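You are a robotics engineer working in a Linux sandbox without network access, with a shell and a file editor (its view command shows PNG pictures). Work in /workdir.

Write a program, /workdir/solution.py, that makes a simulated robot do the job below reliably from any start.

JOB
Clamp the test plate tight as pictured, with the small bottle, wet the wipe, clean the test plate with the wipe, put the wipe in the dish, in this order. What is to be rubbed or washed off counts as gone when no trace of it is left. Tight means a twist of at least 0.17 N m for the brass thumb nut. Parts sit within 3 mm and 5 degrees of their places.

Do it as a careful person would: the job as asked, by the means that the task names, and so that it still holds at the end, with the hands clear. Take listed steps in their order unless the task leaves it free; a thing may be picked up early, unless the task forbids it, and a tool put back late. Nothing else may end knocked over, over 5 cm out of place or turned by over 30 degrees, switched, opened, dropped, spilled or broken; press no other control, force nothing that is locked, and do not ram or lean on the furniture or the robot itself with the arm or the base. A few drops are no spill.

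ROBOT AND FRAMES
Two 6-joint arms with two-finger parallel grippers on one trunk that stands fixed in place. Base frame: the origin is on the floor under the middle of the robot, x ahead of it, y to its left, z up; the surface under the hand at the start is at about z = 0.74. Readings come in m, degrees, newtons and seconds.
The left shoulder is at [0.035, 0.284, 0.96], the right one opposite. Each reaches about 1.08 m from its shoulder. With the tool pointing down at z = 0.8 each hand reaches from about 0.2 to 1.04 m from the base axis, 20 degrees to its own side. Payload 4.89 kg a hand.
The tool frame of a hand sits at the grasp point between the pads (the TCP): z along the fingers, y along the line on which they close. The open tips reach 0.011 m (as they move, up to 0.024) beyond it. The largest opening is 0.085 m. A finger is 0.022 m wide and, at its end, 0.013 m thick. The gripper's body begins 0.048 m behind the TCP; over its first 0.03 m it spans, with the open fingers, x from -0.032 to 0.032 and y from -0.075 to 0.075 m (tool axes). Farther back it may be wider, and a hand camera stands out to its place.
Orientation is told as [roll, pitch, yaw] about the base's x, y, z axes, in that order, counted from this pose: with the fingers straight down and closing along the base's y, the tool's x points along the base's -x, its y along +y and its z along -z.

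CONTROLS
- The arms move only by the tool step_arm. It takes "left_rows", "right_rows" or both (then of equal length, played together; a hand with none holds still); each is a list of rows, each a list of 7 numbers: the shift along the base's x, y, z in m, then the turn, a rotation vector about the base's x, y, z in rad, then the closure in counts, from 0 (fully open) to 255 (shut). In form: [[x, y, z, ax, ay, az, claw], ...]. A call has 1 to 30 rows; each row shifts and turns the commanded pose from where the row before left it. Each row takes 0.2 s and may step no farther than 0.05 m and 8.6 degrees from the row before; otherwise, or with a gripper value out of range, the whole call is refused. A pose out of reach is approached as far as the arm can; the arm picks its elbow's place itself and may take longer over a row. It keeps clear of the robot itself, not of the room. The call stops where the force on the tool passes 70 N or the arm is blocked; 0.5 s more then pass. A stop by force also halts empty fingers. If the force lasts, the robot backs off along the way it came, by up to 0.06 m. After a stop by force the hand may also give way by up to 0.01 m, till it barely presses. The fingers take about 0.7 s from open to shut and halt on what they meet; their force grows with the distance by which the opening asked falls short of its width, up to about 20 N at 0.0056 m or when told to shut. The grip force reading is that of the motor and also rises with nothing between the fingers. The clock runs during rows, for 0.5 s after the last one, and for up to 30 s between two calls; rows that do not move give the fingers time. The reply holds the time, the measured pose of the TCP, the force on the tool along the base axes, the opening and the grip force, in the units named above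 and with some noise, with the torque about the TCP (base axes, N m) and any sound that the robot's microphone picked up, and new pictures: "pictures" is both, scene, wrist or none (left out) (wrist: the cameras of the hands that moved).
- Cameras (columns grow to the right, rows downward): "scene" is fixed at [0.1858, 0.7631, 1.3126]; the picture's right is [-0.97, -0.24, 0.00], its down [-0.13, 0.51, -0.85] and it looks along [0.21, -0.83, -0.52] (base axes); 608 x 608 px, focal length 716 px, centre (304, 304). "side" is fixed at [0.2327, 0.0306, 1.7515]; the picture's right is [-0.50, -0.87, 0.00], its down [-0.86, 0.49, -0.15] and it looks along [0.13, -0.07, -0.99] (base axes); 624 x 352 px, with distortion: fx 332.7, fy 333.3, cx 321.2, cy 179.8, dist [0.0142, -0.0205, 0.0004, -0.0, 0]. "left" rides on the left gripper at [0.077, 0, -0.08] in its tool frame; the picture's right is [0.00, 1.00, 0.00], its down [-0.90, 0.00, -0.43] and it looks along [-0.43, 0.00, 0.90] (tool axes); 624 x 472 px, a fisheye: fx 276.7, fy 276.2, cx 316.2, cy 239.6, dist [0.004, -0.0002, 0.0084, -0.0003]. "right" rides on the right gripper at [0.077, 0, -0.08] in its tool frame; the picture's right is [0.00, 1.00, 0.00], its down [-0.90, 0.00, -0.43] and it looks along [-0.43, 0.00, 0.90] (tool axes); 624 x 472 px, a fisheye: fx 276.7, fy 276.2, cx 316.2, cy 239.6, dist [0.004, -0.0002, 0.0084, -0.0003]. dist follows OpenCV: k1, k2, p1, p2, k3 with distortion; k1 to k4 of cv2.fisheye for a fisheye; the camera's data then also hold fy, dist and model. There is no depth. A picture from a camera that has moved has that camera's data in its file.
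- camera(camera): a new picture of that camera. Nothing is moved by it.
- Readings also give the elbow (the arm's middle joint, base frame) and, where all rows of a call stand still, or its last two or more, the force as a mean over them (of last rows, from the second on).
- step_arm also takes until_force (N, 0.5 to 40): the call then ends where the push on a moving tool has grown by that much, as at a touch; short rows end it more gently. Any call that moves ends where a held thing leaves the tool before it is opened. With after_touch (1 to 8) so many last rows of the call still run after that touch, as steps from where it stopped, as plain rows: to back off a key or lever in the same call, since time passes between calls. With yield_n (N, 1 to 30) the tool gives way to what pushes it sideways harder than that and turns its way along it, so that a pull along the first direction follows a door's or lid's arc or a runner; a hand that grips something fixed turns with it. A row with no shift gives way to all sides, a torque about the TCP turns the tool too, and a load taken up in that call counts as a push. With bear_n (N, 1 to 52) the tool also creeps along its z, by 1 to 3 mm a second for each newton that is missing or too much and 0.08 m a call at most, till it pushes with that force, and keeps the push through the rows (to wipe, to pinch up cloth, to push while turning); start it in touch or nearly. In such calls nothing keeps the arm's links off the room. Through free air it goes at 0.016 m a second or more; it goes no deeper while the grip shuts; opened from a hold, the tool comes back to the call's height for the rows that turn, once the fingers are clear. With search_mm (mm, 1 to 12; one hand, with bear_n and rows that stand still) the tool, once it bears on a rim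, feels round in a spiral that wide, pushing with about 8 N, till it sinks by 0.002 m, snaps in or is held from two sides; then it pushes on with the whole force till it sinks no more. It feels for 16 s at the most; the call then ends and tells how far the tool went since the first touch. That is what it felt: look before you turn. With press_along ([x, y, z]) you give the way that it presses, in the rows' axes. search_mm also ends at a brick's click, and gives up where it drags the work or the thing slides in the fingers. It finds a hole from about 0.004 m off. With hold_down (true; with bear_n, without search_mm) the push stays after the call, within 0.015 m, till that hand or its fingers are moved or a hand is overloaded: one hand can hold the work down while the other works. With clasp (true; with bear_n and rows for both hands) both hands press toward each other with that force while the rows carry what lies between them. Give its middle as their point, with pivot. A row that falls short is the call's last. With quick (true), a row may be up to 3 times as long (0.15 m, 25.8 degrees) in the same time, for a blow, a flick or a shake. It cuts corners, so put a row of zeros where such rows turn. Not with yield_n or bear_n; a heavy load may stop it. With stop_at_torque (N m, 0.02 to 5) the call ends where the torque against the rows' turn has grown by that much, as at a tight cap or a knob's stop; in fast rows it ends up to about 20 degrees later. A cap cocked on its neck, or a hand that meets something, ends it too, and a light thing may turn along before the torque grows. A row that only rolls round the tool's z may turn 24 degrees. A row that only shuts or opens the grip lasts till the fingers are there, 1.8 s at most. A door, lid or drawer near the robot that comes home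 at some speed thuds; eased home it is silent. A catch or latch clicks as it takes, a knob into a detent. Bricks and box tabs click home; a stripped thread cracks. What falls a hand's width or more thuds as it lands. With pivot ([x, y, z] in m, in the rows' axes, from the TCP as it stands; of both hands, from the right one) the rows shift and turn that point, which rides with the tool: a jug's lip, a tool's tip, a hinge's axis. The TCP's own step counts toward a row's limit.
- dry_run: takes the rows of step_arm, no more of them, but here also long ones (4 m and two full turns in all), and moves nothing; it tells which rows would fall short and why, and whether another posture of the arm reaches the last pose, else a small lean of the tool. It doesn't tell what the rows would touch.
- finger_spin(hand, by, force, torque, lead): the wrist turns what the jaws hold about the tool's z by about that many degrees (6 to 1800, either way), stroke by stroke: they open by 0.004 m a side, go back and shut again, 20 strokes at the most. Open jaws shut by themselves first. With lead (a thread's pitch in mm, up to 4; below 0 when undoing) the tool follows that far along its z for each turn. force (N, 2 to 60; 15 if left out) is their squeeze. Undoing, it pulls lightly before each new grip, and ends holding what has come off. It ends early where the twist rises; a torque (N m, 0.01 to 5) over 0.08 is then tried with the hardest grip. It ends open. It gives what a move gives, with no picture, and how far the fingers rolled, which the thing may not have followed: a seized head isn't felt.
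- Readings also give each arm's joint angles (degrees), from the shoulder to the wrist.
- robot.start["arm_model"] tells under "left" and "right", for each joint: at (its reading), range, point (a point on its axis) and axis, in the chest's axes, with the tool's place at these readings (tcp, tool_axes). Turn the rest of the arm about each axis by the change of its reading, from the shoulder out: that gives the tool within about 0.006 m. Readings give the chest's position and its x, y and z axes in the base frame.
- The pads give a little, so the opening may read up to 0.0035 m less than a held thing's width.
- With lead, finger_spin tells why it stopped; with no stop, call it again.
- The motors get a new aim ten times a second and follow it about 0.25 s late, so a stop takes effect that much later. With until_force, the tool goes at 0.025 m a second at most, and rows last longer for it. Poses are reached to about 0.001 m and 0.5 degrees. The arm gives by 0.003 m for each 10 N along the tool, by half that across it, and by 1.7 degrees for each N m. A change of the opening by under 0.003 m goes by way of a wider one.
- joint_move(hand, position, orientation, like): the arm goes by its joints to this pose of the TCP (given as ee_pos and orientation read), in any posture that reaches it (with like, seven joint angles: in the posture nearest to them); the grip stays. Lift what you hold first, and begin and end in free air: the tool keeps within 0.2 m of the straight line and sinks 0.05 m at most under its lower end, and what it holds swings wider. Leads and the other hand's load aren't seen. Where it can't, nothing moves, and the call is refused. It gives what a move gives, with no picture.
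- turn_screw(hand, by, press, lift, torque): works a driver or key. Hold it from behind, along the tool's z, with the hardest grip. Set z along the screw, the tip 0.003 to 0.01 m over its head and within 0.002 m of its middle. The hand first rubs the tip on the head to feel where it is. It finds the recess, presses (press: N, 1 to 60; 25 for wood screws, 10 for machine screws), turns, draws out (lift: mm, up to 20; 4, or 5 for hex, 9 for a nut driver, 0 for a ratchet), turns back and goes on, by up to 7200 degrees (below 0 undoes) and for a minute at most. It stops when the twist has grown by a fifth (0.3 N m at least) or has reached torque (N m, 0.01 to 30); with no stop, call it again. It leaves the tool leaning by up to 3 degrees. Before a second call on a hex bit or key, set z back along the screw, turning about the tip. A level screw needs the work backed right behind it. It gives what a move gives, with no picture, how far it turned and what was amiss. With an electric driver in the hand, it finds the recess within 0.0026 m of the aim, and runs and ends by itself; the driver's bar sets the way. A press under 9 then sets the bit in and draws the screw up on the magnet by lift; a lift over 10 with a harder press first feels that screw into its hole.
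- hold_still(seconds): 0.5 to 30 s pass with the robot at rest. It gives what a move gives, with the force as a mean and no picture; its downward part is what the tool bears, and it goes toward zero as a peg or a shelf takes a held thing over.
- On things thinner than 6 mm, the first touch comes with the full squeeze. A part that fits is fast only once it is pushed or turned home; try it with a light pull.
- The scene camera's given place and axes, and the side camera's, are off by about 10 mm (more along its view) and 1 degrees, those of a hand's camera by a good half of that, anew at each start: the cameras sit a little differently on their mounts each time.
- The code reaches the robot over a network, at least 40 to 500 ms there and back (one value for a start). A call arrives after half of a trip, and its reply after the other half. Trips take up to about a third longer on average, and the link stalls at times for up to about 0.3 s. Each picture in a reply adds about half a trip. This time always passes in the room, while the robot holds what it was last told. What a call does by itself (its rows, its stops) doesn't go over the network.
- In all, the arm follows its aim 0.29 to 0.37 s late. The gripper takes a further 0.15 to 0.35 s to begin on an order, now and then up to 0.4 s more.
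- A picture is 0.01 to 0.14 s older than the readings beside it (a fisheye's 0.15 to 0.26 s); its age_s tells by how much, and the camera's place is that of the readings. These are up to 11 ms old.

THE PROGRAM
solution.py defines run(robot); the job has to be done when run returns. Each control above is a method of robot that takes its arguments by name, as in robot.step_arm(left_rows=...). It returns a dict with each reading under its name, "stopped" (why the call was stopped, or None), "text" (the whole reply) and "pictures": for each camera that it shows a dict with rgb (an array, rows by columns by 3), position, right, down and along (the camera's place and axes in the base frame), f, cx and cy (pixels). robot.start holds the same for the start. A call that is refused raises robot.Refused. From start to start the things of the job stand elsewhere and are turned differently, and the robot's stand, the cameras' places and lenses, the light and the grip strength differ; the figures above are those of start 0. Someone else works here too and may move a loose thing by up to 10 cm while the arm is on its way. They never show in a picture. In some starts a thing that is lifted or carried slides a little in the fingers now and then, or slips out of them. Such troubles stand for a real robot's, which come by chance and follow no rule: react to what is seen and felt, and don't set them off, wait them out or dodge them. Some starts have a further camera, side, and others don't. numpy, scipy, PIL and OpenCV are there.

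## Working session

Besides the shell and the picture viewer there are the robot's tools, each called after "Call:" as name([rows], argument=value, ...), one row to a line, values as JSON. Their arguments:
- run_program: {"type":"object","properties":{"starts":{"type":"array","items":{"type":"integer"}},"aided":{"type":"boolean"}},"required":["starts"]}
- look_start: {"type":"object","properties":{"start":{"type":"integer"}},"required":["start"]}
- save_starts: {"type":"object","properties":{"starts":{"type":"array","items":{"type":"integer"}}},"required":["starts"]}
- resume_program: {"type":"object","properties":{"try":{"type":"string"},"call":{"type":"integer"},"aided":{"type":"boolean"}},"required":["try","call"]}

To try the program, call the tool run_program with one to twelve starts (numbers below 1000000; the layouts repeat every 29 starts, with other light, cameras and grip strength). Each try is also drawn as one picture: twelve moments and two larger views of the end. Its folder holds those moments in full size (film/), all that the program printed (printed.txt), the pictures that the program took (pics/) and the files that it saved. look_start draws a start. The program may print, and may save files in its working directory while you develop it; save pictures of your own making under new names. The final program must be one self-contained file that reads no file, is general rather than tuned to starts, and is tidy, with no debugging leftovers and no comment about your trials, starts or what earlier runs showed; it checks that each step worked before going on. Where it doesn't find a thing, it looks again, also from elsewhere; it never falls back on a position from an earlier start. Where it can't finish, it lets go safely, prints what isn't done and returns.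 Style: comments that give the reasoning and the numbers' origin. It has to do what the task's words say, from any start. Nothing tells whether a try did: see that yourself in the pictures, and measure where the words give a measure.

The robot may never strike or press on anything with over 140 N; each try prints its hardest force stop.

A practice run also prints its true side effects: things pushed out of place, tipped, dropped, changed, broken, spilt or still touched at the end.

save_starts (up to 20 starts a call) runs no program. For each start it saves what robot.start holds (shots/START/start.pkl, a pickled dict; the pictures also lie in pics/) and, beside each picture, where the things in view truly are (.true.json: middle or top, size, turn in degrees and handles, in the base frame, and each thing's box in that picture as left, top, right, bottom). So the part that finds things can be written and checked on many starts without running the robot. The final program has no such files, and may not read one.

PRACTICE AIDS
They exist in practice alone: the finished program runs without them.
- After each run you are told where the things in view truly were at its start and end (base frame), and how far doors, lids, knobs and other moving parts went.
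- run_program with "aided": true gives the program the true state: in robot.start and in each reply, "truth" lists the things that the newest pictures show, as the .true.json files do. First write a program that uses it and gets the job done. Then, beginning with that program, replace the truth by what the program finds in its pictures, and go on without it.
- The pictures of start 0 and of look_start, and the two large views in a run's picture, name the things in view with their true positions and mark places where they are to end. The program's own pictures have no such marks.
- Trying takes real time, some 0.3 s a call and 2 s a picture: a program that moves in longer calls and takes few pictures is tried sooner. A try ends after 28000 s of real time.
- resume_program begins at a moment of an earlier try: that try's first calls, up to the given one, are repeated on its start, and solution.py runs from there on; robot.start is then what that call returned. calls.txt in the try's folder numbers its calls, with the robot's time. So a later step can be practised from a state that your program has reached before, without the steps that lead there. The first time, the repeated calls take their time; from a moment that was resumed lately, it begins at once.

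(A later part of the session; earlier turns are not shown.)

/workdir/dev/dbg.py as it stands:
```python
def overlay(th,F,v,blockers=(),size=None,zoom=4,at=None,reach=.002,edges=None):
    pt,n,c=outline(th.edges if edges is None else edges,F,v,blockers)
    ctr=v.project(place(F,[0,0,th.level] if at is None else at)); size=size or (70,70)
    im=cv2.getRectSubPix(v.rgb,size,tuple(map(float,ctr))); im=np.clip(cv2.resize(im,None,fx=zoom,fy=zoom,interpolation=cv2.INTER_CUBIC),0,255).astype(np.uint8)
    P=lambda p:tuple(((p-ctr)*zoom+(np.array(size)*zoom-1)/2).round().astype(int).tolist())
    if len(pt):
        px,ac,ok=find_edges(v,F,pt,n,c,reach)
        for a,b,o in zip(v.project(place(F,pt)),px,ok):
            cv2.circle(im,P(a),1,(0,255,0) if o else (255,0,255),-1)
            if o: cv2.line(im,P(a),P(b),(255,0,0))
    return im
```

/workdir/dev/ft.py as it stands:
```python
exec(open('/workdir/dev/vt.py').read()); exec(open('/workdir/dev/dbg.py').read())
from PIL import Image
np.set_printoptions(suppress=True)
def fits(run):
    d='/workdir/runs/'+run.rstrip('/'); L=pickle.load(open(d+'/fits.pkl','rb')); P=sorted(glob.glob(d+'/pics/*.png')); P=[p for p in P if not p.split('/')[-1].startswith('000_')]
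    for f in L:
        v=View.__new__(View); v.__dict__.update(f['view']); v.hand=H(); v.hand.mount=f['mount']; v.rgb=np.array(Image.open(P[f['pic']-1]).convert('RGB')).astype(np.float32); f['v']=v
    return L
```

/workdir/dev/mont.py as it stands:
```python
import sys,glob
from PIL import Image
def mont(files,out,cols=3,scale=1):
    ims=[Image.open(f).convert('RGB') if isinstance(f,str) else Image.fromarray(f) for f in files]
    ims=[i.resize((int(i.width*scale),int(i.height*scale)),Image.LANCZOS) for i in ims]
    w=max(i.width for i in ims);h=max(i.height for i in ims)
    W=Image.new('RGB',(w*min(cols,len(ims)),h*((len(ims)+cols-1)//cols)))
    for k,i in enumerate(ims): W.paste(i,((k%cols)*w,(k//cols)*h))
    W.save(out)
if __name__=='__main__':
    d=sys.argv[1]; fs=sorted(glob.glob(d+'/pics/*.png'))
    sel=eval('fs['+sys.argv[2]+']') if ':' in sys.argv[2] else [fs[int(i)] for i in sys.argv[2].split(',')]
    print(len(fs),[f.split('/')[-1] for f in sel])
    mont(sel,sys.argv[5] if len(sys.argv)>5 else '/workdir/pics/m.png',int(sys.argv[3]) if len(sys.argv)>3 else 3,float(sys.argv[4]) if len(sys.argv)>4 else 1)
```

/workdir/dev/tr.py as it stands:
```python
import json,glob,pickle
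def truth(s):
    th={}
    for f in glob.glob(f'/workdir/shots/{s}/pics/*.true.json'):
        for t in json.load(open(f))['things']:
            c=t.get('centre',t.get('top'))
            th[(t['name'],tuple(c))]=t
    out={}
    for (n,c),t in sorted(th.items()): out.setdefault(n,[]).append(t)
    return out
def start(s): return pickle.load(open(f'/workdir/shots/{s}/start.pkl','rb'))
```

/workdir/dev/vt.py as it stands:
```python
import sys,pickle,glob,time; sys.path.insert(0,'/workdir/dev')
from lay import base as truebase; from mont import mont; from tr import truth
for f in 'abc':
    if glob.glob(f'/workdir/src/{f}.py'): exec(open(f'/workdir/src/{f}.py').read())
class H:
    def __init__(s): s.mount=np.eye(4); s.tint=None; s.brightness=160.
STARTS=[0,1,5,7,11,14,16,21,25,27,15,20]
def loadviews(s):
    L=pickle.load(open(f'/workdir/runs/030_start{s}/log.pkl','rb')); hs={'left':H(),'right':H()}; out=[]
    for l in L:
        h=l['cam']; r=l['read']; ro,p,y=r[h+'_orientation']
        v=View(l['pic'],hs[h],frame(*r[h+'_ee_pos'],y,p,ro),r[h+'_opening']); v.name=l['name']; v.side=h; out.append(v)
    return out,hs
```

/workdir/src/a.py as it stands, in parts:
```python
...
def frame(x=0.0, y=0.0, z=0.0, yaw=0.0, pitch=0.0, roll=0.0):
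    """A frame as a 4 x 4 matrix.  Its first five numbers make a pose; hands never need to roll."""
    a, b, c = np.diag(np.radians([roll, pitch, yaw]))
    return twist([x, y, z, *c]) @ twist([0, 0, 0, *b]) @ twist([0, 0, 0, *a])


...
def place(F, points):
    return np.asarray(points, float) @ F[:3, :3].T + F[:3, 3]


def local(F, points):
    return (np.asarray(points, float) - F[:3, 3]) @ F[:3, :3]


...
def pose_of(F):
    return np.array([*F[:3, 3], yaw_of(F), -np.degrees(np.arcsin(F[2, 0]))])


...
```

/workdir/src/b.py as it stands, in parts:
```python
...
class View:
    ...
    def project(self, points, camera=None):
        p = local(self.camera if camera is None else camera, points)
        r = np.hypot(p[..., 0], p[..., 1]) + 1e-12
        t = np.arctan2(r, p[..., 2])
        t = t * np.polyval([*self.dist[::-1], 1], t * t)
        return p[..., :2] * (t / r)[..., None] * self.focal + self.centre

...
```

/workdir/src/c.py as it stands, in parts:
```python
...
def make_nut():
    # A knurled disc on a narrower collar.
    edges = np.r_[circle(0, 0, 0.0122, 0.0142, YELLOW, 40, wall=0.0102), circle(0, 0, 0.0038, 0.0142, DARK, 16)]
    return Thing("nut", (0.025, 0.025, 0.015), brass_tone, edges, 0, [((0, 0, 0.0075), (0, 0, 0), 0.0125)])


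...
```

Call:
run_program(starts=[1,3,14], aided=true)

```text
start 1: the program ran to its end; ended at 828 s after 318 calls; force stops 0; side effects: pc bottle flip was changed; picture: runs/033_start1/film.png
truly, at the start (base frame, m): test plate middle [0.402, 0.211, 0.749], turned -93.0 degrees; head clamp bar middle [0.563, 0.244, 0.746], turned 109.0 degrees; tail clamp bar middle [0.699, 0.198, 0.747], turned -91.0 degrees; brass thumb nut middle [0.695, -0.011, 0.747], turned 131.0 degrees; brass thumb nut middle [0.471, -0.256, 0.747], turned -116.0 degrees; small bottle middle [0.545, -0.263, 0.813], turned 15.0 degrees; wipe middle [0.402, -0.26, 0.743]; waste top [0.655, -0.15, 0.744], turned -90.0 degrees; small bottle flip lid middle [0.537, -0.233, 0.902], turned to 130.0 degrees (shut 0.0, open 140.0); small bottle cap middle [0.545, -0.263, 0.88], turned 15.0 degrees; dish middle [0.655, -0.15, 0.751], turned -90.0 degrees; leaflet middle [0.837, -0.074, 0.873], turned -88.0 degrees; keeper cap middle [0.502, 0.59, 0.874], turned -90.0 degrees; scrap tray middle [0.502, 0.455, 0.757], turned -90.0 degrees; leaflet middle [0.791, 0.695, 0.873], turned -90.0 degrees; gum pipe middle [0.502, 0.695, 0.853], turned -90.0 degrees
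truly, at the end (base frame, m): test plate middle [0.452, -0.05, 0.765], turned -90.0 degrees; head clamp bar middle [0.506, -0.05, 0.763], turned 90.0 degrees; tail clamp bar middle [0.389, -0.05, 0.764], turned -90.0 degrees; brass thumb nut middle [0.506, 0.01, 0.777], turned 122.0 degrees; brass thumb nut middle [0.506, -0.11, 0.777], turned -118.0 degrees; small bottle middle [0.499, -0.231, 0.813], turned 28.0 degrees; wipe middle [0.402, -0.26, 0.743]; waste top [0.655, -0.15, 0.744], turned -90.0 degrees; keeper cap middle [0.502, 0.59, 0.874], turned -90.0 degrees; gum pipe middle [0.502, 0.695, 0.853], turned -90.0 degrees; steel roller middle [0.502, 0.695, 0.819], turned -90.0 degrees; keeper cap middle [0.502, 0.8, 0.874], turned -90.0 degrees; new blue roller middle [0.502, 0.695, 0.786], turned -90.0 degrees; scrap tray middle [0.502, 0.455, 0.757], turned -90.0 degrees; small bottle cap middle [0.499, -0.231, 0.88], turned 28.0 degrees; small bottle flip lid middle [0.485, -0.206, 0.904], turned to 119.6 degrees (shut 0.0, open 140.0)
truly, parts that move: small bottle flip lid turns from 0 (shut) to 140 (open) degrees: 130 at the start, 119.6 to 130 on the way, 119.6 at the end
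[114 395s] Trouble: the bottle is not between the fingers
[218 681s] Trouble: the left hand has no clear way
[250 700s] Trouble: the left hand has no clear way
[268 730s] Trouble: the left hand has no clear way
[279 754s] Trouble: the left hand has no clear way
[290 766s] Trouble: the left hand has no clear way
[299 783s] Trouble: the left hand has no clear way
[318 828s] Not done: wet the wipe; clean the plate; put the wipe in the dish

start 3: the program ran to its end; ended at 1000 s after 439 calls; force stops 0; side effects: none; picture: runs/033_start3/film.png
truly, at the start (base frame, m): test plate middle [0.346, 0.209, 0.749], turned -89.0 degrees; head clamp bar middle [0.461, 0.255, 0.746], turned -92.0 degrees; tail clamp bar middle [0.523, 0.138, 0.747], turned -85.0 degrees; brass thumb nut middle [0.391, -0.246, 0.747], turned -42.0 degrees; brass thumb nut middle [0.582, 0.122, 0.747], turned -120.0 degrees; small bottle middle [0.524, -0.283, 0.813], turned -145.0 degrees; wipe middle [0.302, -0.26, 0.743]; waste top [0.559, -0.142, 0.744], turned -110.0 degrees; small bottle flip lid middle [0.542, -0.309, 0.902], turned to 130.0 degrees (shut 0.0, open 140.0); small bottle cap middle [0.524, -0.283, 0.88], turned -145.0 degrees; keeper cap middle [0.402, 0.59, 0.874], turned -90.0 degrees; scrap tray middle [0.402, 0.455, 0.757], turned -90.0 degrees; dish middle [0.559, -0.142, 0.751], turned -110.0 degrees; leaflet middle [0.751, 0.035, 0.873], turned -91.0 degrees; leaflet middle [0.691, 0.695, 0.873], turned -90.0 degrees; gum pipe middle [0.402, 0.695, 0.853], turned -90.0 degrees
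truly, at the end (base frame, m): test plate middle [0.353, -0.05, 0.765], turned -90.0 degrees; head clamp bar middle [0.407, -0.05, 0.763], turned -90.0 degrees; tail clamp bar middle [0.289, -0.05, 0.764], turned -90.0 degrees; brass thumb nut middle [0.406, -0.11, 0.777], turned 93.0 degrees; brass thumb nut middle [0.406, 0.01, 0.777], turned 21.0 degrees; small bottle middle [0.539, -0.283, 0.813], turned -143.0 degrees; wipe middle [0.561, -0.14, 0.747]; waste top [0.559, -0.142, 0.744], turned -110.0 degrees; keeper cap middle [0.402, 0.59, 0.874], turned -90.0 degrees; gum pipe middle [0.402, 0.695, 0.853], turned -90.0 degrees; steel roller middle [0.402, 0.695, 0.819], turned -90.0 degrees; keeper cap middle [0.402, 0.8, 0.874], turned -90.0 degrees; small bottle flip lid middle [0.558, -0.308, 0.902], turned to 130.0 degrees (shut 0.0, open 140.0); new blue roller middle [0.402, 0.695, 0.786], turned -90.0 degrees; small bottle cap middle [0.539, -0.283, 0.88], turned -143.0 degrees; scrap tray middle [0.402, 0.455, 0.757], turned -90.0 degrees
truly, parts that move: small bottle flip lid turns from 0 (shut) to 140 (open) degrees: 130 at the start, 130 to 130 on the way, 130 at the end
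[193 640s] Trouble: no way to take the bottle
[231 662s] Trouble: no way to take the bottle
[270 687s] Trouble: no way to take the bottle
[310 709s] Trouble: no way to take the bottle
[349 735s] Trouble: no way to take the bottle
[420 949s] Trouble: stopped in row 6 (left hand): the held thing left the tool; the commanded pose is now the measured one
[439 1000s] Done.

start 14: the program ran to its end; ended at 452 s after 190 calls; force stops 0; side effects: none; picture: runs/033_start14/film.png
truly, at the start (base frame, m): test plate middle [0.744, 0.244, 0.749], turned -138.0 degrees; head clamp bar middle [0.858, 0.16, 0.746], turned -128.0 degrees; tail clamp bar middle [0.833, 0.054, 0.747], turned -134.0 degrees; brass thumb nut middle [0.793, -0.097, 0.747], turned 56.0 degrees; brass thumb nut middle [0.703, -0.088, 0.747], turned 37.0 degrees; small bottle middle [0.591, -0.315, 0.813], turned 123.0 degrees; wipe middle [0.383, -0.115, 0.743]; waste top [0.647, -0.205, 0.744], turned -126.0 degrees; small bottle flip lid middle [0.565, -0.332, 0.902], turned to 130.0 degrees (shut 0.0, open 140.0); small bottle cap middle [0.591, -0.315, 0.88], turned 123.0 degrees; dish middle [0.647, -0.205, 0.751], turned -126.0 degrees; leaflet middle [0.929, -0.201, 0.873], turned -130.0 degrees; keeper cap middle [1.055, 0.416, 0.874], turned -135.0 degrees; scrap tray middle [0.96, 0.32, 0.757], turned -135.0 degrees
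truly, at the end (base frame, m): test plate middle [0.568, -0.002, 0.765], turned -135.0 degrees; head clamp bar middle [0.605, -0.04, 0.763], turned -135.0 degrees; tail clamp bar middle [0.833, 0.054, 0.747], turned -134.0 degrees; brass thumb nut middle [0.793, -0.097, 0.747], turned 56.0 degrees; brass thumb nut middle [0.648, 0.003, 0.783], turned -150.0 degrees; small bottle middle [0.591, -0.315, 0.813], turned 123.0 degrees; wipe middle [0.383, -0.115, 0.743]; waste top [0.647, -0.205, 0.744], turned -126.0 degrees; small bottle flip lid middle [0.565, -0.332, 0.902], turned to 130.0 degrees (shut 0.0, open 140.0); small bottle cap middle [0.591, -0.315, 0.88], turned 123.0 degrees
truly, parts that move: small bottle flip lid turns from 0 (shut) to 140 (open) degrees: 130 at the start, 130 to 130 on the way, 130 at the end
[76 200s] Trouble: the nut is not where it was
[79 208s] Trouble: the nut is not where it was
[125 301s] Trouble: stopped in row 2 (left hand): the held thing left the tool; the commanded pose is now the measured one
[147 350s] Trouble: the nut is not to be seen
[168 399s] Trouble: the nut is not to be seen
[189 446s] Trouble: the nut is not to be seen
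[190 452s] Not done: tighten the left nut; tighten the right nut; click the red bar on; wet the wipe; clean the plate; put the wipe in the dish
```

```bash
cd /workdir; for s in 1 3 14; do echo "=== $s"; sed 's/DBG //' runs/033_start$s/dbg.txt | grep -v "find \|calibrate" | cut -c1-190 | awk 'NR>8' | grep -v "check\|squeeze" | head -75; done
```

```text
=== 1
[52 p23 126s] plan silver bar left pick [  0.562   0.242   0.77  109.331  -0.   ] put [ 0.505 -0.051  0.786 89.882 -0.   ] open 0.034
[60 p26 144s] hold silver bar q=0.85 reach 0.003 [  1.    1.3 -29.5] [ 0.02 -0.4 ] roll 0.01 op 0.022 f 26.2
[61 p27 148s] hold silver bar q=0.85 reach 0.003 [ -0.1   0.8 -29.1] [-0.03 -0.29] roll 0.01 op 0.022 f 25.5
[64 p27 152s] thread silver bar try 0 touched True sunk 0.6 at [-0.76 -0.56 19.77] yaw -0.01 F [0.4, 0.6, -1.1]
[65 p28 153s] hold silver bar q=0.85 reach 0.003 [ -0.    1.2 -28.8] [-0.03 -0.21] roll 0.00 op 0.022 f 25.5
[67 p28 157s] thread silver bar try 1 touched True sunk 0.0 at [-0.39 -0.72 20.37] yaw -0.21 F [0.1, 0.5, -1.2]
[68 p29 158s] hold silver bar q=0.90 reach 0.003 [  0.5   1.  -29.3] [-0.1  -0.34] roll 0.01 op 0.022 f 26.4
[70 p29 162s] thread silver bar try 2 touched True sunk 0.9 at [ 0.19 -0.8  19.52] yaw 0.12 F [0.6, -0.2, -0.9]
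[71 p30 163s] hold silver bar q=0.85 reach 0.003 [  0.5   0.9 -29. ] [-0.06 -0.35] roll 0.02 op 0.022 f 25.2
[73 p30 166s] thread silver bar try 3 touched True sunk 1.4 at [ 0.1   0.05 18.99] yaw -0.04 F [1.2, 0.0, -1.2]
[74 p31 168s] hold silver bar q=0.85 reach 0.003 [  0.1   1.  -28.9] [-0.09 -0.21] roll 0.01 op 0.022 f 26.1
[76 p31 171s] thread silver bar try 4 touched True sunk 0.6 at [-0.72 -0.25 19.82] yaw 0.13 F [-0.1, 1.3, 0.0]
[77 p32 173s] hold silver bar q=0.85 reach 0.003 [  0.2   1.  -29.1] [-0.14 -0.24] roll -0.01 op 0.022 f 25.6
[79 p32 178s] thread silver bar try 5 touched True sunk 8.5 at [ 0.54 -0.58 11.91] yaw -0.12 F [0.4, -0.9, 0.5]
[84 p33 184s] plan nut left pick [  0.695  -0.012   0.77  -15.118  -0.   ] put [ 0.505  0.009  0.806 -0.118 -0.   ] open 0.037
[91 p36 200s] hold nut q=0.94 reach 0.003 [ -0.4  -1.1 -30.6] [15.28 -0.22] roll 0.04 op 0.0248 f 25.7
[92 p37 203s] hold nut q=0.94 reach 0.003 [ -0.8  -0.8 -30.6] [15.28 -0.22] roll 0.04 op 0.0248 f 25.8
[94 p37 206s] thread nut try 0 touched True sunk 1.1 at [0.33 0.3  6.3 ] yaw -0.08 F [0.2, -0.1, 0.3]
[95 p37 249s] spin None 720.0 5 [  0.5067   0.01     0.8052 179.5005   0.1   ] 0.0
[96 p38 255s] nut q=0.97 [-0.11  0.18  4.36]
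[98 p38 323s] spin None 1080.0 7 [  0.5061   0.0101   0.7995 179.5     -0.    ] 0.1
[99 p39 329s] nut q=0.86 [-0.09  0.38  1.96]
[101 p39 368s] spin the twist at the wrist rose to the torque asked for 382.0 5 [  0.506    0.01     0.8015 -47.9     -0.    ] 0.0
[102 p40 370s] nut q=0.97 [-0.1   0.23  0.68]
[108 p41 378s] plan bottle left [  0.478  -0.23    0.868 -27.118 -60.   ] [  0.63   -0.261   0.828 -27.118 -60.   ]
[109 p42 387s] cap 1.00 0.00 [0. 0. 0. 0. 0. 0. 1. 1. 1. 1. 1. 1. 1. 1. 1. 1. 1. 1. 1. 1. 1. 1. 0. 0.
 0. 0. 0. 0.]
[114 p42 395s] Trouble: the bottle is not between the fingers
[129 p48 418s] plan bottle left [   0.54    -0.172    0.868 -124.118  -60.   ] [   0.588   -0.254    0.828 -124.118  -60.   ]
[131 p49 432s] cap 1.00 0.00 [0.  0.  0.  0.  0.  0.  1.  1.  1.  1.  1.  1.  1.  1.  1.  1.  1.  1.
 1.  1.  1.  0.9 0.  0.  0.  0.  0.  0. ]
[143 p50 453s] cap 1.00 0.00 [0.  0.  0.  0.  0.  0.  1.  1.  1.  1.  1.  1.  1.  1.  1.  1.  1.  1.
 1.  1.  1.  0.4 0.  0.  0.  0.  0.  0. ]
[144 p50 453s] plan nut left pick [ 0.47  -0.257  0.77  29.882 -0.   ] put [ 0.505 -0.111  0.806 44.882 -0.   ] open 0.037
[151 p53 471s] hold nut q=0.95 reach 0.003 [ -0.6   0.1 -29. ] [-30.02  -0.04] roll 0.14 op 0.0249 f 25.6
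[152 p54 473s] hold nut q=0.95 reach 0.003 [ -0.5   0.1 -29. ] [-30.02  -0.04] roll 0.14 op 0.0249 f 26.0
[154 p54 476s] thread nut try 0 touched True sunk 1.2 at [0.02 0.39 6.2 ] yaw 0.12 F [0.3, 1.1, 0.2]
[155 p54 519s] spin None 720.0 5 [   0.5061   -0.11      0.8031 -135.3986    0.2   ] 0.1
[156 p55 525s] nut q=0.97 [0.01 0.01 5.09]
[158 p55 592s] spin None 1080.0 7 [   0.5055   -0.1101    0.7988 -135.1063    0.4   ] 0.1
[159 p56 598s] nut q=0.97 [-0.06  0.06  1.77]
[161 p56 628s] spin the twist at the wrist rose to the torque asked for 355.0 4 [   0.5057   -0.1104    0.8013 -106.799    -0.2   ] 0.0
[162 p57 633s] nut q=0.97 [-0.17  0.15  0.9 ]
[165 p57 635s] plan red bar left pick [ 0.699  0.178  0.768 89.133 -0.   ] put [ 0.388 -0.071  0.785 89.882 -0.   ] open 0.024
[172 p60 649s] hold red bar q=0.91 reach 0.003 [ 20.9   1.  -24.8] [-0.31  0.23] roll 0.19 op 0.0182 f 26.0
[173 p61 653s] hold red bar q=0.91 reach 0.003 [ 20.9   0.9 -23.5] [-0.22  0.07] roll 0.19 op 0.0182 f 25.7
[177 p61 659s] heard snap
[177 p61 659s] thread red bar try 0 touched True sunk 6.2 at [-0.18  0.27  4.68] yaw 0.10 F [-1.3, -1.9, -2.1]
[183 p61 672s] press height 1.0 F [0.3, -0.3, 0.5]
[184 p61 673s] sounds snap
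[188 p63 678s] shades from above [1.23 1.27 1.31]
[218 p64 681s] Trouble: the left hand has no clear way
[220 p65 698s] shades from above [1.23 1.27 1.31]
[250 p66 700s] Trouble: the left hand has no clear way
[252 p67 720s] shades from above [1.26 1.29 1.31]
[268 p68 730s] Trouble: the left hand has no clear way
[271 p69 750s] shades from above [1.27 1.27 1.27]
[279 p70 754s] Trouble: the left hand has no clear way
[281 p71 763s] shades from above [1.26 1.29 1.3 ]
[290 p72 766s] Trouble: the left hand has no clear way
[292 p73 778s] shades from above [1.3  1.35 1.38]
[299 p74 783s] Trouble: the left hand has no clear way
[305 p75 793s] plan bottle left [   0.626   -0.196    0.868 -124.118  -60.   ] [   0.501   -0.228    0.828 -124.118  -60.   ]
[306 p76 802s] cap 1.00 0.00 [0. 0. 0. 0. 0. 0. 1. 1. 1. 1. 1. 1. 1. 1. 1. 1. 1. 1. 1. 1. 1. 1. 0. 0.
 0. 0. 0. 0.]
[317 p77 822s] cap 1.00 0.00 [0.  0.  0.  0.  0.  0.5 1.  1.  1.  1.  1.  1.  1.  1.  1.  1.  1.  1.
 1.  1.  1.  0.  0.  0.  0.  0.  0.  0. ]
[318 p77 828s] Not done: wet the wipe; clean the plate; put the wipe in the dish
[318 p77 828s] cpu 104
=== 3
[52 p23 123s] plan silver bar left pick [ 0.462  0.256  0.77  87.688 -0.   ] put [ 0.406 -0.049  0.786 89.903 -0.   ] open 0.034
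[59 p26 140s] hold silver bar q=0.75 reach 0.003 [  0.3   0.2 -29.5] [-0.22 -0.62] roll 0.04 op 0.0219 f 42.7
[60 p27 143s] hold silver bar q=0.85 reach 0.003 [  0.3   0.1 -29.2] [-0.23 -0.22] roll 0.07 op 0.0219 f 43.0
[63 p27 148s] thread silver bar try 0 touched True sunk 3.9 at [-0.04 -0.17 16.46] yaw -0.03 F [-0.4, -0.3, -2.1]
[64 p28 149s] hold silver bar q=0.85 reach 0.003 [  0.   -0.1 -29.3] [-0.19 -0.21] roll 0.09 op 0.0219 f 42.7
[67 p28 154s] thread silver bar try 1 touched True sunk 4.8 at [-0.51 -0.51 15.62] yaw -0.09 F [-0.7, 1.2, -0.4]
[68 p29 156s] hold silver bar q=0.85 reach 0.003 [  0.2  -0.2 -28.9] [-0.16 -0.29] roll 0.11 op 0.0219 f 43.0
[70 p29 161s] thread silver bar try 2 touched True sunk 8.1 at [ 0.24 -0.39 12.34] yaw 0.04 F [-0.6, 0.6, -1.7]
[75 p30 166s] plan nut left pick [  0.583   0.124   0.77  179.903  -0.   ] put [  0.407   0.011   0.806 -15.097  -0.   ] open 0.037
[83 p33 187s] hold nut q=0.94 reach 0.003 [  1.5  -0.5 -29.7] [179.8   0.1] roll -0.00 op 0.0247 f 42.5
[84 p34 193s] hold nut q=0.90 reach 0.003 [  1.8   0.9 -29.7] [179.8   0.1] roll -0.00 op 0.0247 f 42.1
[86 p34 196s] thread nut try 0 touched True sunk 0.8 at [-0.41  0.22  6.6 ] yaw 0.30 F [-0.9, -0.2, 0.0]
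[87 p34 250s] spin None 720.0 6 [  0.4058   0.0103   0.8039 -15.1986   0.2   ] 0.1
[88 p35 252s] nut q=0.92 [-0.11  0.13  4.55]
[90 p35 321s] spin None 1070.0 7 [  0.4058   0.0098   0.8009 175.5031   0.2   ] 0.0
[91 p36 327s] nut q=0.97 [-0.11  0.11  1.66]
[93 p36 367s] spin the twist at the wrist rose to the torque asked for 395.0 5 [ 0.4065  0.01    0.8026  7.0983 -0.5   ] 0.2
[94 p37 369s] nut q=0.97 [-0.04  0.07  0.51]
[97 p37 372s] plan nut left pick [  0.391  -0.245   0.77  179.903  -0.   ] put [  0.406  -0.109   0.806 -15.097  -0.   ] open 0.037
[104 p40 389s] hold nut q=0.94 reach 0.003 [  0.6  -0.5 -31. ] [-180.   -0.] roll 0.30 op 0.0243 f 42.8
[105 p41 395s] hold nut q=0.94 reach 0.003 [  1.1   1.5 -31. ] [-180.   -0.] roll 0.30 op 0.0243 f 43.1
[107 p41 399s] thread nut try 0 touched True sunk 1.2 at [-0.31 -0.43  6.2 ] yaw 0.10 F [1.2, 0.4, 0.1]
[108 p41 442s] spin None 720.0 5 [  0.4062  -0.1098   0.8061 164.6991   0.5   ] 0.0
[109 p42 448s] nut q=0.97 [-0.03  0.15  4.84]
[111 p42 517s] spin None 1080.0 7 [  0.4063  -0.1097   0.8022 164.8976   0.2   ] 0.1
[112 p43 523s] nut q=0.90 [-0.1   0.04  1.9 ]
[114 p43 563s] spin the twist at the wrist rose to the torque asked for 380.0 5 [  0.4061  -0.1101   0.8019 -42.699   -0.3   ] 0.1
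[115 p44 565s] nut q=0.97 [0.02 0.19 1.19]
[118 p44 567s] plan red bar left pick [ 0.526  0.12   0.768 94.685 -0.   ] put [ 0.289 -0.069  0.785 89.903 -0.   ] open 0.030
[125 p47 582s] hold red bar q=0.91 reach 0.003 [ 20.1  -0.  -24.7] [-0.06  0.38] roll 0.03 op 0.018 f 42.8
[126 p48 585s] hold red bar q=0.91 reach 0.003 [ 20.1  -0.1 -24.1] [-0.04  0.07] roll 0.04 op 0.018 f 43.4
[129 p48 589s] thread red bar try 0 touched True sunk -2.6 at [ 0.47 -0.26 13.48] yaw 0.06 F [-0.8, 0.5, -0.8]
[130 p49 590s] hold red bar q=0.91 reach 0.003 [ 19.9  -0.1 -24.2] [-0.09  0.14] roll 0.05 op 0.018 f 42.9
[132 p49 593s] thread red bar try 1 touched True sunk -3.0 at [ 0.1  -0.3  13.86] yaw 0.00 F [-0.5, 0.1, -0.2]
[133 p50 594s] hold red bar q=0.91 reach 0.003 [ 19.9  -0.2 -24.3] [-0.03  0.11] roll 0.06 op 0.018 f 42.2
[135 p50 597s] thread red bar try 2 touched True sunk -3.1 at [ 0.25 -0.37 13.95] yaw -0.04 F [0.0, 0.3, -1.4]
[136 p51 598s] hold red bar q=0.91 reach 0.003 [ 20.3  -0.4 -24.4] [-0.07  0.12] roll 0.07 op 0.018 f 42.4
[138 p51 602s] thread red bar try 3 touched True sunk 1.5 at [ 0.89 -0.08  9.44] yaw 0.03 F [0.1, -0.1, -1.2]
[139 p52 604s] hold red bar q=0.91 reach 0.003 [ 19.7  -0.2 -27.1] [-0.15  1.76] roll 0.07 op 0.018 f 43.4
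[142 p52 607s] thread red bar try 4 touched True sunk -2.8 at [-0.11 -0.26 13.74] yaw -0.05 F [-0.4, -0.1, -1.2]
[143 p53 608s] hold red bar q=0.91 reach 0.003 [ 19.7   0.1 -27.3] [-0.1   1.94] roll 0.07 op 0.018 f 42.7
[145 p53 611s] thread red bar try 5 touched True sunk -3.2 at [ 0.47 -0.22 14.07] yaw 0.00 F [-0.3, -0.6, -0.6]
[146 p54 612s] hold red bar q=0.91 reach 0.003 [ 19.8  -0.2 -27.3] [-0.13  2.01] roll 0.08 op 0.018 f 42.8
[148 p54 617s] heard snap
[148 p54 617s] thread red bar try 6 touched True sunk 6.6 at [-0.08  0.33  4.28] yaw -0.23 F [0.9, 0.7, -0.4]
[154 p54 631s] press height 0.4 F [0.6, 0.3, 0.6]
[155 p54 632s] sounds snap
[159 p56 637s] shades from above [1.25 1.29 1.33]
[193 p57 640s] Trouble: no way to take the bottle
[195 p58 659s] shades from above [1.27 1.31 1.38]
[231 p59 662s] Trouble: no way to take the bottle
[233 p60 684s] shades from above [1.24 1.28 1.34]
[270 p61 687s] Trouble: no way to take the bottle
[272 p62 706s] shades from above [1.4  1.45 1.56]
[310 p63 709s] Trouble: no way to take the bottle
[312 p64 731s] shades from above [1.27 1.31 1.38]
[349 p65 735s] Trouble: no way to take the bottle
[351 p66 757s] shades from above [1.25 1.29 1.34]
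[360 p67 781s] plan bottle right [   0.557   -0.217    0.868 -116.097  -60.   ] [  0.291  -0.248   0.898 -45.    -60.   ] [   0.542   -0.279    0.828 -116.097  -60.   ]
[361 p68 787s] cap 1.00 0.00 [0.  0.  0.  0.  0.  0.  1.  1.  1.  1.  1.  1.  1.  1.  1.  1.  1.  1.
 1.  1.  0.8 0.  0.  0.  0.  0.  0.  0. ]
[375 p70 820s] wet 16.6 [0.63 0.67 0.97] 1.3007585
[379 p71 830s] cap 1.00 0.00 [0.  0.  0.  0.  0.  0.  1.  1.  1.  1.  1.  1.  1.  1.  1.  1.  1.  1.
 1.  1.  1.  0.1 0.  0.  0.  0.  0.  0. ]
[383 p71 836s] plan wipe left pick [ 0.302 -0.258  0.752 97.442 -0.   ] put [ 0.347  0.029  0.781 89.987 -0.   ] open 0.085
[385 p73 844s] shades [0.76 0.82 0.87]
[389 p74 866s] pinch 0.0247 2.5
[397 p76 883s] smear [0.178 0.309 0.363] 1.0
[405 p77 909s] smear [-0.023  0.014  0.024] 1.0
[413 p78 935s] smear [-0.021  0.018  0.025] 1.0
[416 p79 938s] plan wipe left pick [ 0.348  0.029  0.778 89.903 -0.   ] put [  0.56   -0.141   0.768 129.862  -0.   ] open 0.053
[420 p80 949s] stopped stopped in row 6 (left hand): the held thing left the tool; the commanded pose is now the measured one
[420 p80 949s] Trouble: stopped in row 6 (left hand): the held thing left the tool; the commanded pose is now the measured one
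[425 p81 955s] plan wipe left pick [  0.348   0.029   0.778 -90.097  -0.   ] put [   0.56    -0.141    0.768 -170.138   -0.   ] open 0.053
[430 p83 976s] pinch 0.0224 3.4
=== 14
[54 p23 146s] plan silver bar left pick [ 0.856  0.161  0.77  51.46  -0.   ] put [ 0.604 -0.04   0.786 44.895 -0.   ] open 0.034
[62 p26 168s] hold silver bar q=0.78 reach 0.003 [ -0.2   0.8 -29.6] [-0.08 -0.57] roll -0.11 op 0.0219 f 33.2
[63 p27 171s] hold silver bar q=0.85 reach 0.003 [  0.    0.9 -29.4] [-0.19 -0.24] roll -0.14 op 0.0219 f 32.7
[66 p27 177s] thread silver bar try 0 touched True sunk 1.5 at [ 0.33 -0.49 18.93] yaw 0.12 F [0.6, 0.8, -0.8]
[67 p28 179s] hold silver bar q=0.85 reach 0.003 [ -0.    0.8 -29.5] [-0.19 -0.16] roll -0.17 op 0.0219 f 33.3
[69 p28 185s] thread silver bar try 1 touched True sunk 8.7 at [ 0.08 -0.67 11.74] yaw -0.08 F [-0.5, -0.5, -1.0]
[74 p29 192s] plan nut left pick [  0.702  -0.088   0.77  134.895  -0.   ] put [  0.647   0.003   0.806 134.895  -0.   ] open 0.037
[76 p31 200s] Trouble: the nut is not where it was
[78 p31 202s] plan nut left pick [ 0.725 -0.133  0.77  59.895 -0.   ] put [  0.647   0.003   0.806 104.895  -0.   ] open 0.037
[79 p32 208s] Trouble: the nut is not where it was
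[80 p32 208s] plan nut left pick [   0.733   -0.147    0.77  -135.105   -0.   ] put [ 0.647  0.003  0.806 44.895 -0.   ] open 0.037
[87 p35 229s] hold nut q=0.94 reach 0.003 [  0.   -0.9 -31.3] [89.8 -0.1] roll 0.10 op 0.0246 f 33.5
[88 p36 236s] hold nut q=0.94 reach 0.003 [ -1.3   1.  -31.3] [89.8 -0.1] roll 0.10 op 0.0246 f 32.5
[90 p36 240s] thread nut try 0 touched True sunk 0.4 at [ 0.11 -0.35  7.  ] yaw 0.30 F [0.1, 0.4, -0.3]
[91 p37 241s] hold nut q=0.94 reach 0.003 [ -1.3   1.  -31.3] [89.8 -0.1] roll 0.10 op 0.0242 f 32.5
[93 p37 245s] thread nut try 1 touched True sunk 0.2 at [ 0.17 -0.18  7.2 ] yaw 0.20 F [0.4, -0.1, 0.8]
[94 p38 247s] hold nut q=0.94 reach 0.003 [ -1.7   1.  -31.3] [89.8 -0.1] roll 0.10 op 0.0242 f 32.6
[96 p38 251s] thread nut try 2 touched True sunk -0.2 at [0.03 0.21 7.6 ] yaw -0.10 F [0.0, 0.1, -0.4]
[97 p39 252s] hold nut q=0.93 reach 0.003 [ -1.8   1.1 -31.3] [89.8 -0.1] roll 0.10 op 0.0242 f 32.4
[99 p39 256s] thread nut try 3 touched True sunk -0.5 at [0.21 0.52 7.9 ] yaw 0.10 F [0.7, 0.1, 0.0]
[100 p40 258s] hold nut q=0.94 reach 0.003 [ -1.9   0.9 -31.3] [89.8 -0.1] roll 0.10 op 0.0242 f 32.6
[102 p40 262s] thread nut try 4 touched True sunk -0.8 at [0.28 0.13 8.2 ] yaw -0.10 F [-0.6, -0.5, -0.3]
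[103 p41 263s] hold nut q=0.94 reach 0.003 [ -2.6   0.9 -31.3] [89.8 -0.1] roll 0.10 op 0.0242 f 33.3
[105 p41 267s] thread nut try 5 touched True sunk -1.0 at [0.03 0.5  8.4 ] yaw -0.10 F [1.5, -1.8, 0.2]
[106 p42 269s] hold nut q=0.94 reach 0.003 [ -3.2   0.9 -31.3] [89.8 -0.1] roll 0.10 op 0.0242 f 32.9
[108 p42 272s] thread nut try 6 touched True sunk -1.5 at [0.11 1.07 8.9 ] yaw 0.10 F [0.4, 0.5, 1.1]
[109 p43 274s] hold nut q=0.94 reach 0.003 [ -3.2   0.8 -31.3] [89.8 -0.1] roll 0.10 op 0.0242 f 32.6
[111 p43 278s] thread nut try 7 touched True sunk -2.5 at [-0.1  -0.76  9.9 ] yaw 0.00 F [-1.4, -0.5, -0.3]
[112 p44 279s] hold nut q=0.58 reach 0.003 [ -4.2   0.6 -31.3] [89.8 -0.1] roll 0.10 op 0.0242 f 32.6
[114 p44 283s] thread nut try 8 touched True sunk -2.8 at [ 0.16  0.29 10.2 ] yaw 0.20 F [0.4, -0.3, 0.2]
[115 p45 284s] hold nut q=0.59 reach 0.003 [ -4.7   0.9 -31.3] [89.8 -0.1] roll 0.10 op 0.0242 f 33.1
[117 p45 288s] thread nut try 9 touched True sunk -3.2 at [-0.37  0.67 10.6 ] yaw -0.10 F [-0.7, 0.5, -1.3]
[118 p46 289s] hold nut q=0.57 reach 0.003 [ -4.9   1.1 -31.3] [89.8 -0.1] roll 0.10 op 0.0242 f 32.4
[120 p46 293s] thread nut try 10 touched True sunk -3.8 at [ 0.34 -0.25 11.2 ] yaw 0.00 F [-0.2, -0.6, -0.4]
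[121 p47 294s] hold nut q=0.57 reach 0.003 [ -5.8   1.  -31.3] [89.8 -0.1] roll 0.10 op 0.0242 f 32.4
[123 p47 298s] thread nut try 11 touched True sunk -3.7 at [ 0.05  1.81 11.11] yaw 0.10 F [0.0, -0.7, 0.7]
[124 p48 299s] hold nut q=0.86 reach 0.003 [ -7.8   0.5 -31.3] [89.8 -0.1] roll 0.10 op 0.0 f 22.7
[125 p48 301s] stopped stopped in row 2 (left hand): the held thing left the tool; the commanded pose is now the measured one
[125 p48 301s] Trouble: stopped in row 2 (left hand): the held thing left the tool; the commanded pose is now the measured one
[147 p58 350s] Trouble: the nut is not to be seen
[168 p68 399s] Trouble: the nut is not to be seen
[189 p78 446s] Trouble: the nut is not to be seen
[190 p78 452s] Not done: tighten the left nut; tighten the right nut; click the red bar on; wet the wipe; clean the plate; put the wipe in the dish
[190 p78 452s] cpu 36
```

```bash
cd /workdir; for s in 1 3 14; do ls -l --time-style=full-iso runs/033_start$s/pics | awk '{print $7,$9}' | sed -n '2p;10p;$p'; ls -l --time-style=full-iso runs/033_start$s/film.png | awk '{print $7}'; done; grep "squeeze" runs/033_start[13]/dbg.txt | cut -d: -f2- | tr '\n' ';'; echo; sed -n 108,116p runs/033_start1/calls.txt | cut -c1-200; sed -n 160,166p runs/033_start3/calls.txt | cut -c1-300
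cat > dev/t14.py <<'E'
exec(open('/workdir/dev/ft.py').read())
nut=make_nut(); L=[f for f in fits('033_start14') if f['edges'].shape==nut.edges.shape and f['by']=='measure_hold']
ims=[]
for f in L:
    ims.append(np.clip(cv2.resize(f['v'].rgb[180:330,240:390],None,fx=1.5,fy=1.5,interpolation=cv2.INTER_CUBIC),0,255).astype(np.uint8))
    t=[t for t in f['truth'] if 'nut' in t['name']]; hf=f['v'].hand_frame
    t=min(t,key=lambda t:np.linalg.norm(np.array(t['centre'])-hf[:3,3])) if t else None
    print(f['call'],t and ((local(hf,t['centre'])*1e3).round(1),t.get('tilt'),t.get('yaw')))
mont(ims,'/workdir/pics/m.png',7,1)
E
python3 dev/t14.py
```

```text
00:00:00.000000000 000_left.json
00:00:00.000000000 001_right.json
00:00:00.000000000 356_left.png
00:00:00.000000000
00:00:00.000000000 000_left.json
00:00:00.000000000 001_right.json
00:00:00.000000000 479_left.png
00:00:00.000000000
00:00:00.000000000 000_left.json
00:00:00.000000000 001_right.json
00:00:00.000000000 224_right.png
00:00:00.000000000
[112 p42 392s] DBG squeeze 101 0.0518 0.1;[113 p42 394s] DBG squeeze 105 0.0498 0.2;[114 p42 395s] DBG squeeze 109 0.0629 0.8;[134 p49 438s] DBG squeeze 101 0.0512 0.0;[135 p49 438s] DBG squeeze 105 0.0512 0.1;[136 p49 440s] DBG squeeze 109 0.0492 0.4;[137 p49 442s] DBG squeeze 113 0.0488 3.7;[138 p49 443s] DBG squeeze 117 0.0488 7.5;[309 p76 808s] DBG squeeze 101 0.0512 0.1;[310 p76 809s] DBG squeeze 105 0.0498 0.1;[311 p76 811s] DBG squeeze 109 0.0491 0.3;[312 p76 812s] DBG squeeze 113 0.0487 10.4;[364 p68 792s] DBG squeeze 101 0.0518 0.0;[365 p68 794s] DBG squeeze 105 0.0505 0.0;[366 p68 796s] DBG squeeze 109 0.0487 0.0;[367 p68 798s] DBG squeeze 113 0.0487 2.7;[368 p68 799s] DBG squeeze 117 0.0487 12.1;[372 p69 811s] DBG squeeze 121 0.0486 16.6;
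108 383.4 s dry_run
109 387.0 s step_arm
110 389.0 s step_arm
111 390.4 s step_arm
112 391.9 s step_arm
113 393.5 s step_arm
114 395.1 s step_arm
115 396.6 s step_arm
116 396.8 s dry_run
160 637.8 s dry_run
161 640.2 s step_arm
162 646.0 s dry_run
163 646.5 s dry_run
164 646.8 s dry_run
165 647.0 s dry_run
166 647.5 s dry_run
87 (array([ -1.1,   0.3, -23.5]), 0, 34.0)
88 (array([ -1. ,   0.2, -23.8]), 0, -146.0)
91 (array([ -1.2,   0.1, -24.5]), 0, -150.0)
94 (array([ -0.9,   0.2, -25.5]), 0, -150.0)
97 (array([ -0.1,   0.1, -25.6]), 0, -150.0)
100 (array([ -1. ,  -0. , -25.7]), 0, -150.0)
103 (array([ -0.9,   0.3, -26.4]), 0, -150.0)
106 (array([ -1.6,   0.4, -26.3]), 0, -150.0)
109 (array([ -1.2,   0.3, -26.1]), 0, -150.0)
112 (array([ -2.7,   0.2, -27.2]), 6, -150.0)
115 (array([ -3.1,   0.1, -27.1]), 6, -150.0)
118 (array([ -3. ,   0.1, -27.7]), 6, -150.0)
121 (array([ -4.2,   0.5, -27.3]), 7, -150.0)
124 (array([ -2.8,  -0.1, -31.8]), 0, -150.0)
```

View /workdir/pics/m.png

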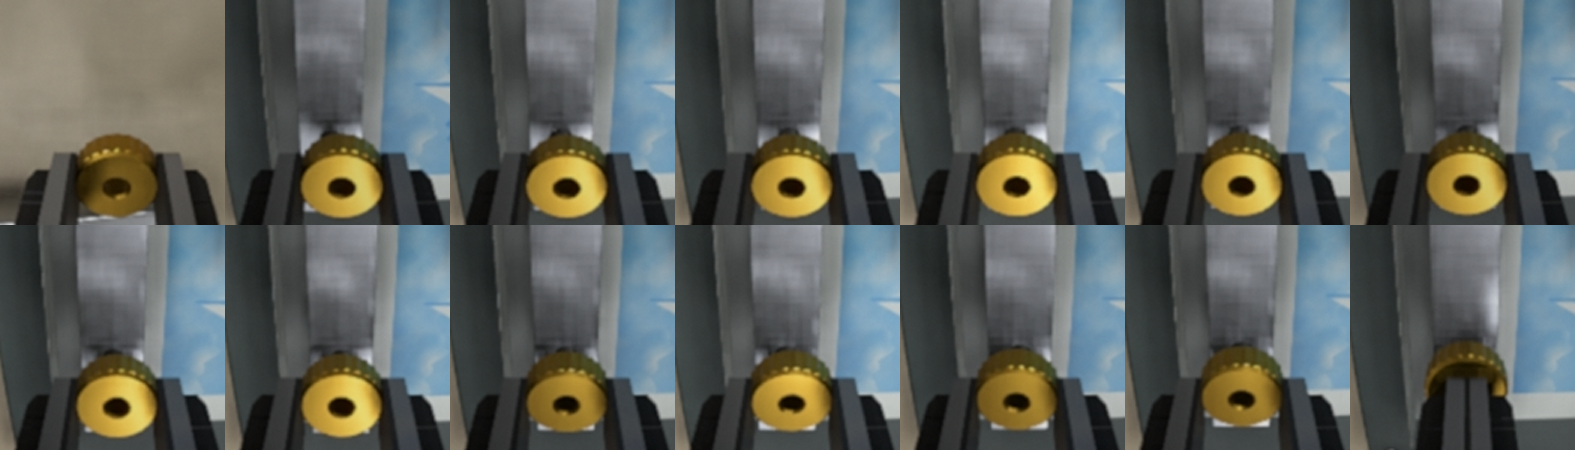

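```bash
cd /workdir; cat > dev/t15.py <<'E'
exec(open('/workdir/dev/ft.py').read())
nut=make_nut()
for r in ('033_start14','033_start3','033_start1'):
  for f in fits(r):
    if f['by'] in('measure_hold','over_nut') and f['edges'].shape==nut.edges.shape and f['call']<100+100*(r!='033_start14'):
        v=f['v']; M=inv(v.hand_frame)@v.given
        print(r[4:],f['call'],f['side'],pose_of(v.hand_frame).round(3),(M[:3,3]*1e3).round(2),np.degrees(Rotation.from_matrix(M[:3,:3]).as_rotvec()).round(2),v.project(place(f['out'][0],[0,0,.0142])).round(1))
E
python3 dev/t15.py
```

```text
start14 87 left [   0.732   -0.148    0.802 -134.9     -0.1  ] [-76.3   -0.78  80.03] [113.14 113.1   25.61] [317.  304.3]
start14 88 left [ 0.645  0.004  0.815 45.1   -0.1  ] [-77.22   0.84  79.63] [113.24 113.15  25.58] [317.4 304.7]
start14 91 left [ 0.647  0.004  0.814 45.2   -0.   ] [-77.78   0.98  79.9 ] [113.26 113.03  25.64] [317.2 304.8]
start14 94 left [ 0.648  0.004  0.814 45.1   -0.   ] [-77.71   0.91  79.6 ] [113.2  113.08  25.63] [317.3 304.6]
start14 97 left [ 0.648  0.003  0.815 44.8   -0.1  ] [-77.22   1.    79.63] [113.18 113.18  25.52] [317.4 303.9]
start3 83 left [   0.583    0.123    0.8   -179.9      0.1  ] [-77.24  -0.8   79.66] [113.03 113.21  25.61] [309.4 315.7]
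start3 84 left [  0.406   0.011   0.812 -14.9     0.2  ] [-76.75   0.62  80.03] [113.17 113.21  25.69] [309.1 315.1]
start3 88 left [  0.406   0.011   0.824 -14.7     0.1  ] [-76.63   0.71  80.27] [113.17 113.3   25.65] [307.8 286.2]
start3 91 left [  0.406   0.011   0.824 -15.399  -0.1  ] [-76.56   0.97  79.83] [113.11 113.27  25.68] [306.8 283.2]
start3 94 left [  0.406   0.011   0.825 -14.901  -0.1  ] [-76.67   0.46  79.84] [113.11 113.3   25.72] [307.7 280.3]
start3 104 left [  0.391  -0.246   0.8   179.899   0.1  ] [-77.44  -0.72  79.57] [113.05 113.16  25.59] [309.5 312.8]
start3 105 left [  0.406  -0.109   0.814 -15.2    -0.1  ] [-76.53   1.    79.63] [113.14 113.28  25.66] [309.5 312.3]
start3 109 left [  0.406  -0.11    0.825 -15.501   0.2  ] [-76.6    0.8   79.93] [113.19 113.28  25.68] [309.1 284.5]
start3 112 left [  0.407  -0.11    0.824 -14.9    -0.1  ] [-76.93   0.29  80.03] [113.09 113.28  25.75] [309.2 281. ]
start3 115 left [  0.406  -0.109   0.824 -15.3    -0.2  ] [-76.45   0.78  79.97] [113.15 113.28  25.68] [307.  280.5]
start1 91 left [  0.697  -0.012   0.8   -15.4     0.2  ] [-77.62  -1.42  79.83] [113.06 113.29  25.62] [321.3 312.5]
start1 92 left [ 0.506  0.012  0.814 -0.5    0.1  ] [-77.84  -0.96  79.86] [113.11 113.22  25.5 ] [321.3 312.4]
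start1 96 left [ 0.503  0.008  0.824 -0.2   -0.2  ] [-77.62  -1.13  79.77] [113.15 113.2   25.59] [324.4 290.2]
start1 99 left [ 0.506  0.008  0.825 -0.099  0.1  ] [-77.74  -0.96  80.16] [113.08 113.23  25.57] [323.5 283.8]
start1 102 left [ 0.505  0.009  0.824  0.    -0.1  ] [-77.56  -0.96  79.74] [113.14 113.19  25.49] [322.1 283.3]
start1 151 left [ 0.466 -0.256  0.799 29.9    0.1  ] [-77.96  -0.26  79.66] [113.1  113.31  25.56] [321.6 315.7]
start1 152 left [ 0.507 -0.109  0.812 44.7   -0.   ] [-78.2   -0.13  79.8 ] [113.12 113.2   25.56] [321.5 315.8]
start1 156 left [ 0.506 -0.111  0.826 44.899 -0.3  ] [-78.14  -0.35  79.81] [113.1  113.22  25.61] [322.1 286.5]
start1 159 left [ 0.506 -0.11   0.824 44.6    0.1  ] [-78.2   -0.12  79.66] [113.09 113.27  25.59] [319.6 283.2]
start1 162 left [ 0.505 -0.111  0.825 44.4   -0.1  ] [-77.85  -0.18  79.84] [113.12 113.32  25.57] [320.3 282.5]
```

```bash
cd /workdir; cat > dev/t16.py <<'E'
exec(open('/workdir/dev/ft.py').read())
from tr import start
last=None
for f in fits('033_start1'):
    t={t['name']:t for t in f['truth']}
    b=t.get('small bottle'); l=t.get('small bottle flip lid')
    k=(b and (b['centre'],b['yaw']),l and {k:v for k,v in l.items() if k in('centre','angle','turn','turned_to','at','open')})
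    if k!=last and b and l: print(f['call'],k); last=k
print(l)
o=[]
for s in range(29):
    st=start(s)
    for h in('left','right'):
        F=frame(*st[h+'_ee_pos'],*st[h+'_orientation'][::-1]); o.append(local(F,st['pictures'][h]['position']))
print(np.mean(o,0),np.std(o,0),np.ptp(o,axis=0))
E
python3 dev/t16.py; grep -n "look_down\|check bottle\|find bottle" runs/033_start1/dbg.txt | cut -c1-120 | head; python3 dev/mont.py runs/033_start1 45,46,52,53,66,67 3 0.6
```

```text
2 (([0.545, -0.263, 0.813], 15.0), {'centre': [0.537, -0.233, 0.902]})
128 (([0.5, -0.232, 0.813], 27.0), {'centre': [0.487, -0.207, 0.904]})
145 (([0.586, -0.257, 0.813], 28.0), {'centre': [0.573, -0.231, 0.904]})
{'name': 'small bottle flip lid', 'centre': [0.573, -0.231, 0.904], 'handles': [[0.568, -0.223, 0.919]], 'moves': 'turns', 'axis': [-0.89, -0.47, 0.0], 'pivot': [0.578, -0.241, 0.89], 'now': 119.6, 'shut_open': [0.0, 140.0]}
[-0.07677106 -0.00024262  0.07955118] [0.00090797 0.00063894 0.00109529] [0.0061 0.0023 0.0088]
2:[13 p7 25s] DBG find bottle merit 0.50 [ 0.5453 -0.2641  0.74    0.0749 -0.    ]
6:[36 p18 74s] DBG find bottle merit 0.52 [ 0.5445 -0.265   0.74   -0.1183 -0.    ]
51:[107 p41 378s] DBG check bottle q=0.90 moved [1.6 0.  0. ] 0.00
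59:[125 p47 414s] DBG find bottle merit 0.48 [ 0.4998 -0.2348  0.74   -0.1183 -0.    ]
60:[128 p48 418s] DBG check bottle q=0.77 moved [2.  0.9 0. ] 0.00
95:[190 p64 681s] DBG check bottle q=0.86 moved [1.2 0.  0. ] 0.00
99:[222 p66 700s] DBG check bottle q=0.84 moved [-0.1  0.7  0. ] 0.00
103:[255 p68 730s] DBG check bottle q=0.68 moved [-0.7 -0.1  0. ] 0.00
107:[273 p70 754s] DBG check bottle q=0.85 moved [ 0.5 -0.6  0. ] 0.00
111:[283 p72 766s] DBG check bottle q=0.88 moved [-0.4 -0.   0. ] 0.00
81 ['136_left.png', '145_left.png', '160_left.png', '173_left.png', '223_left.png', '225_left.png']
```

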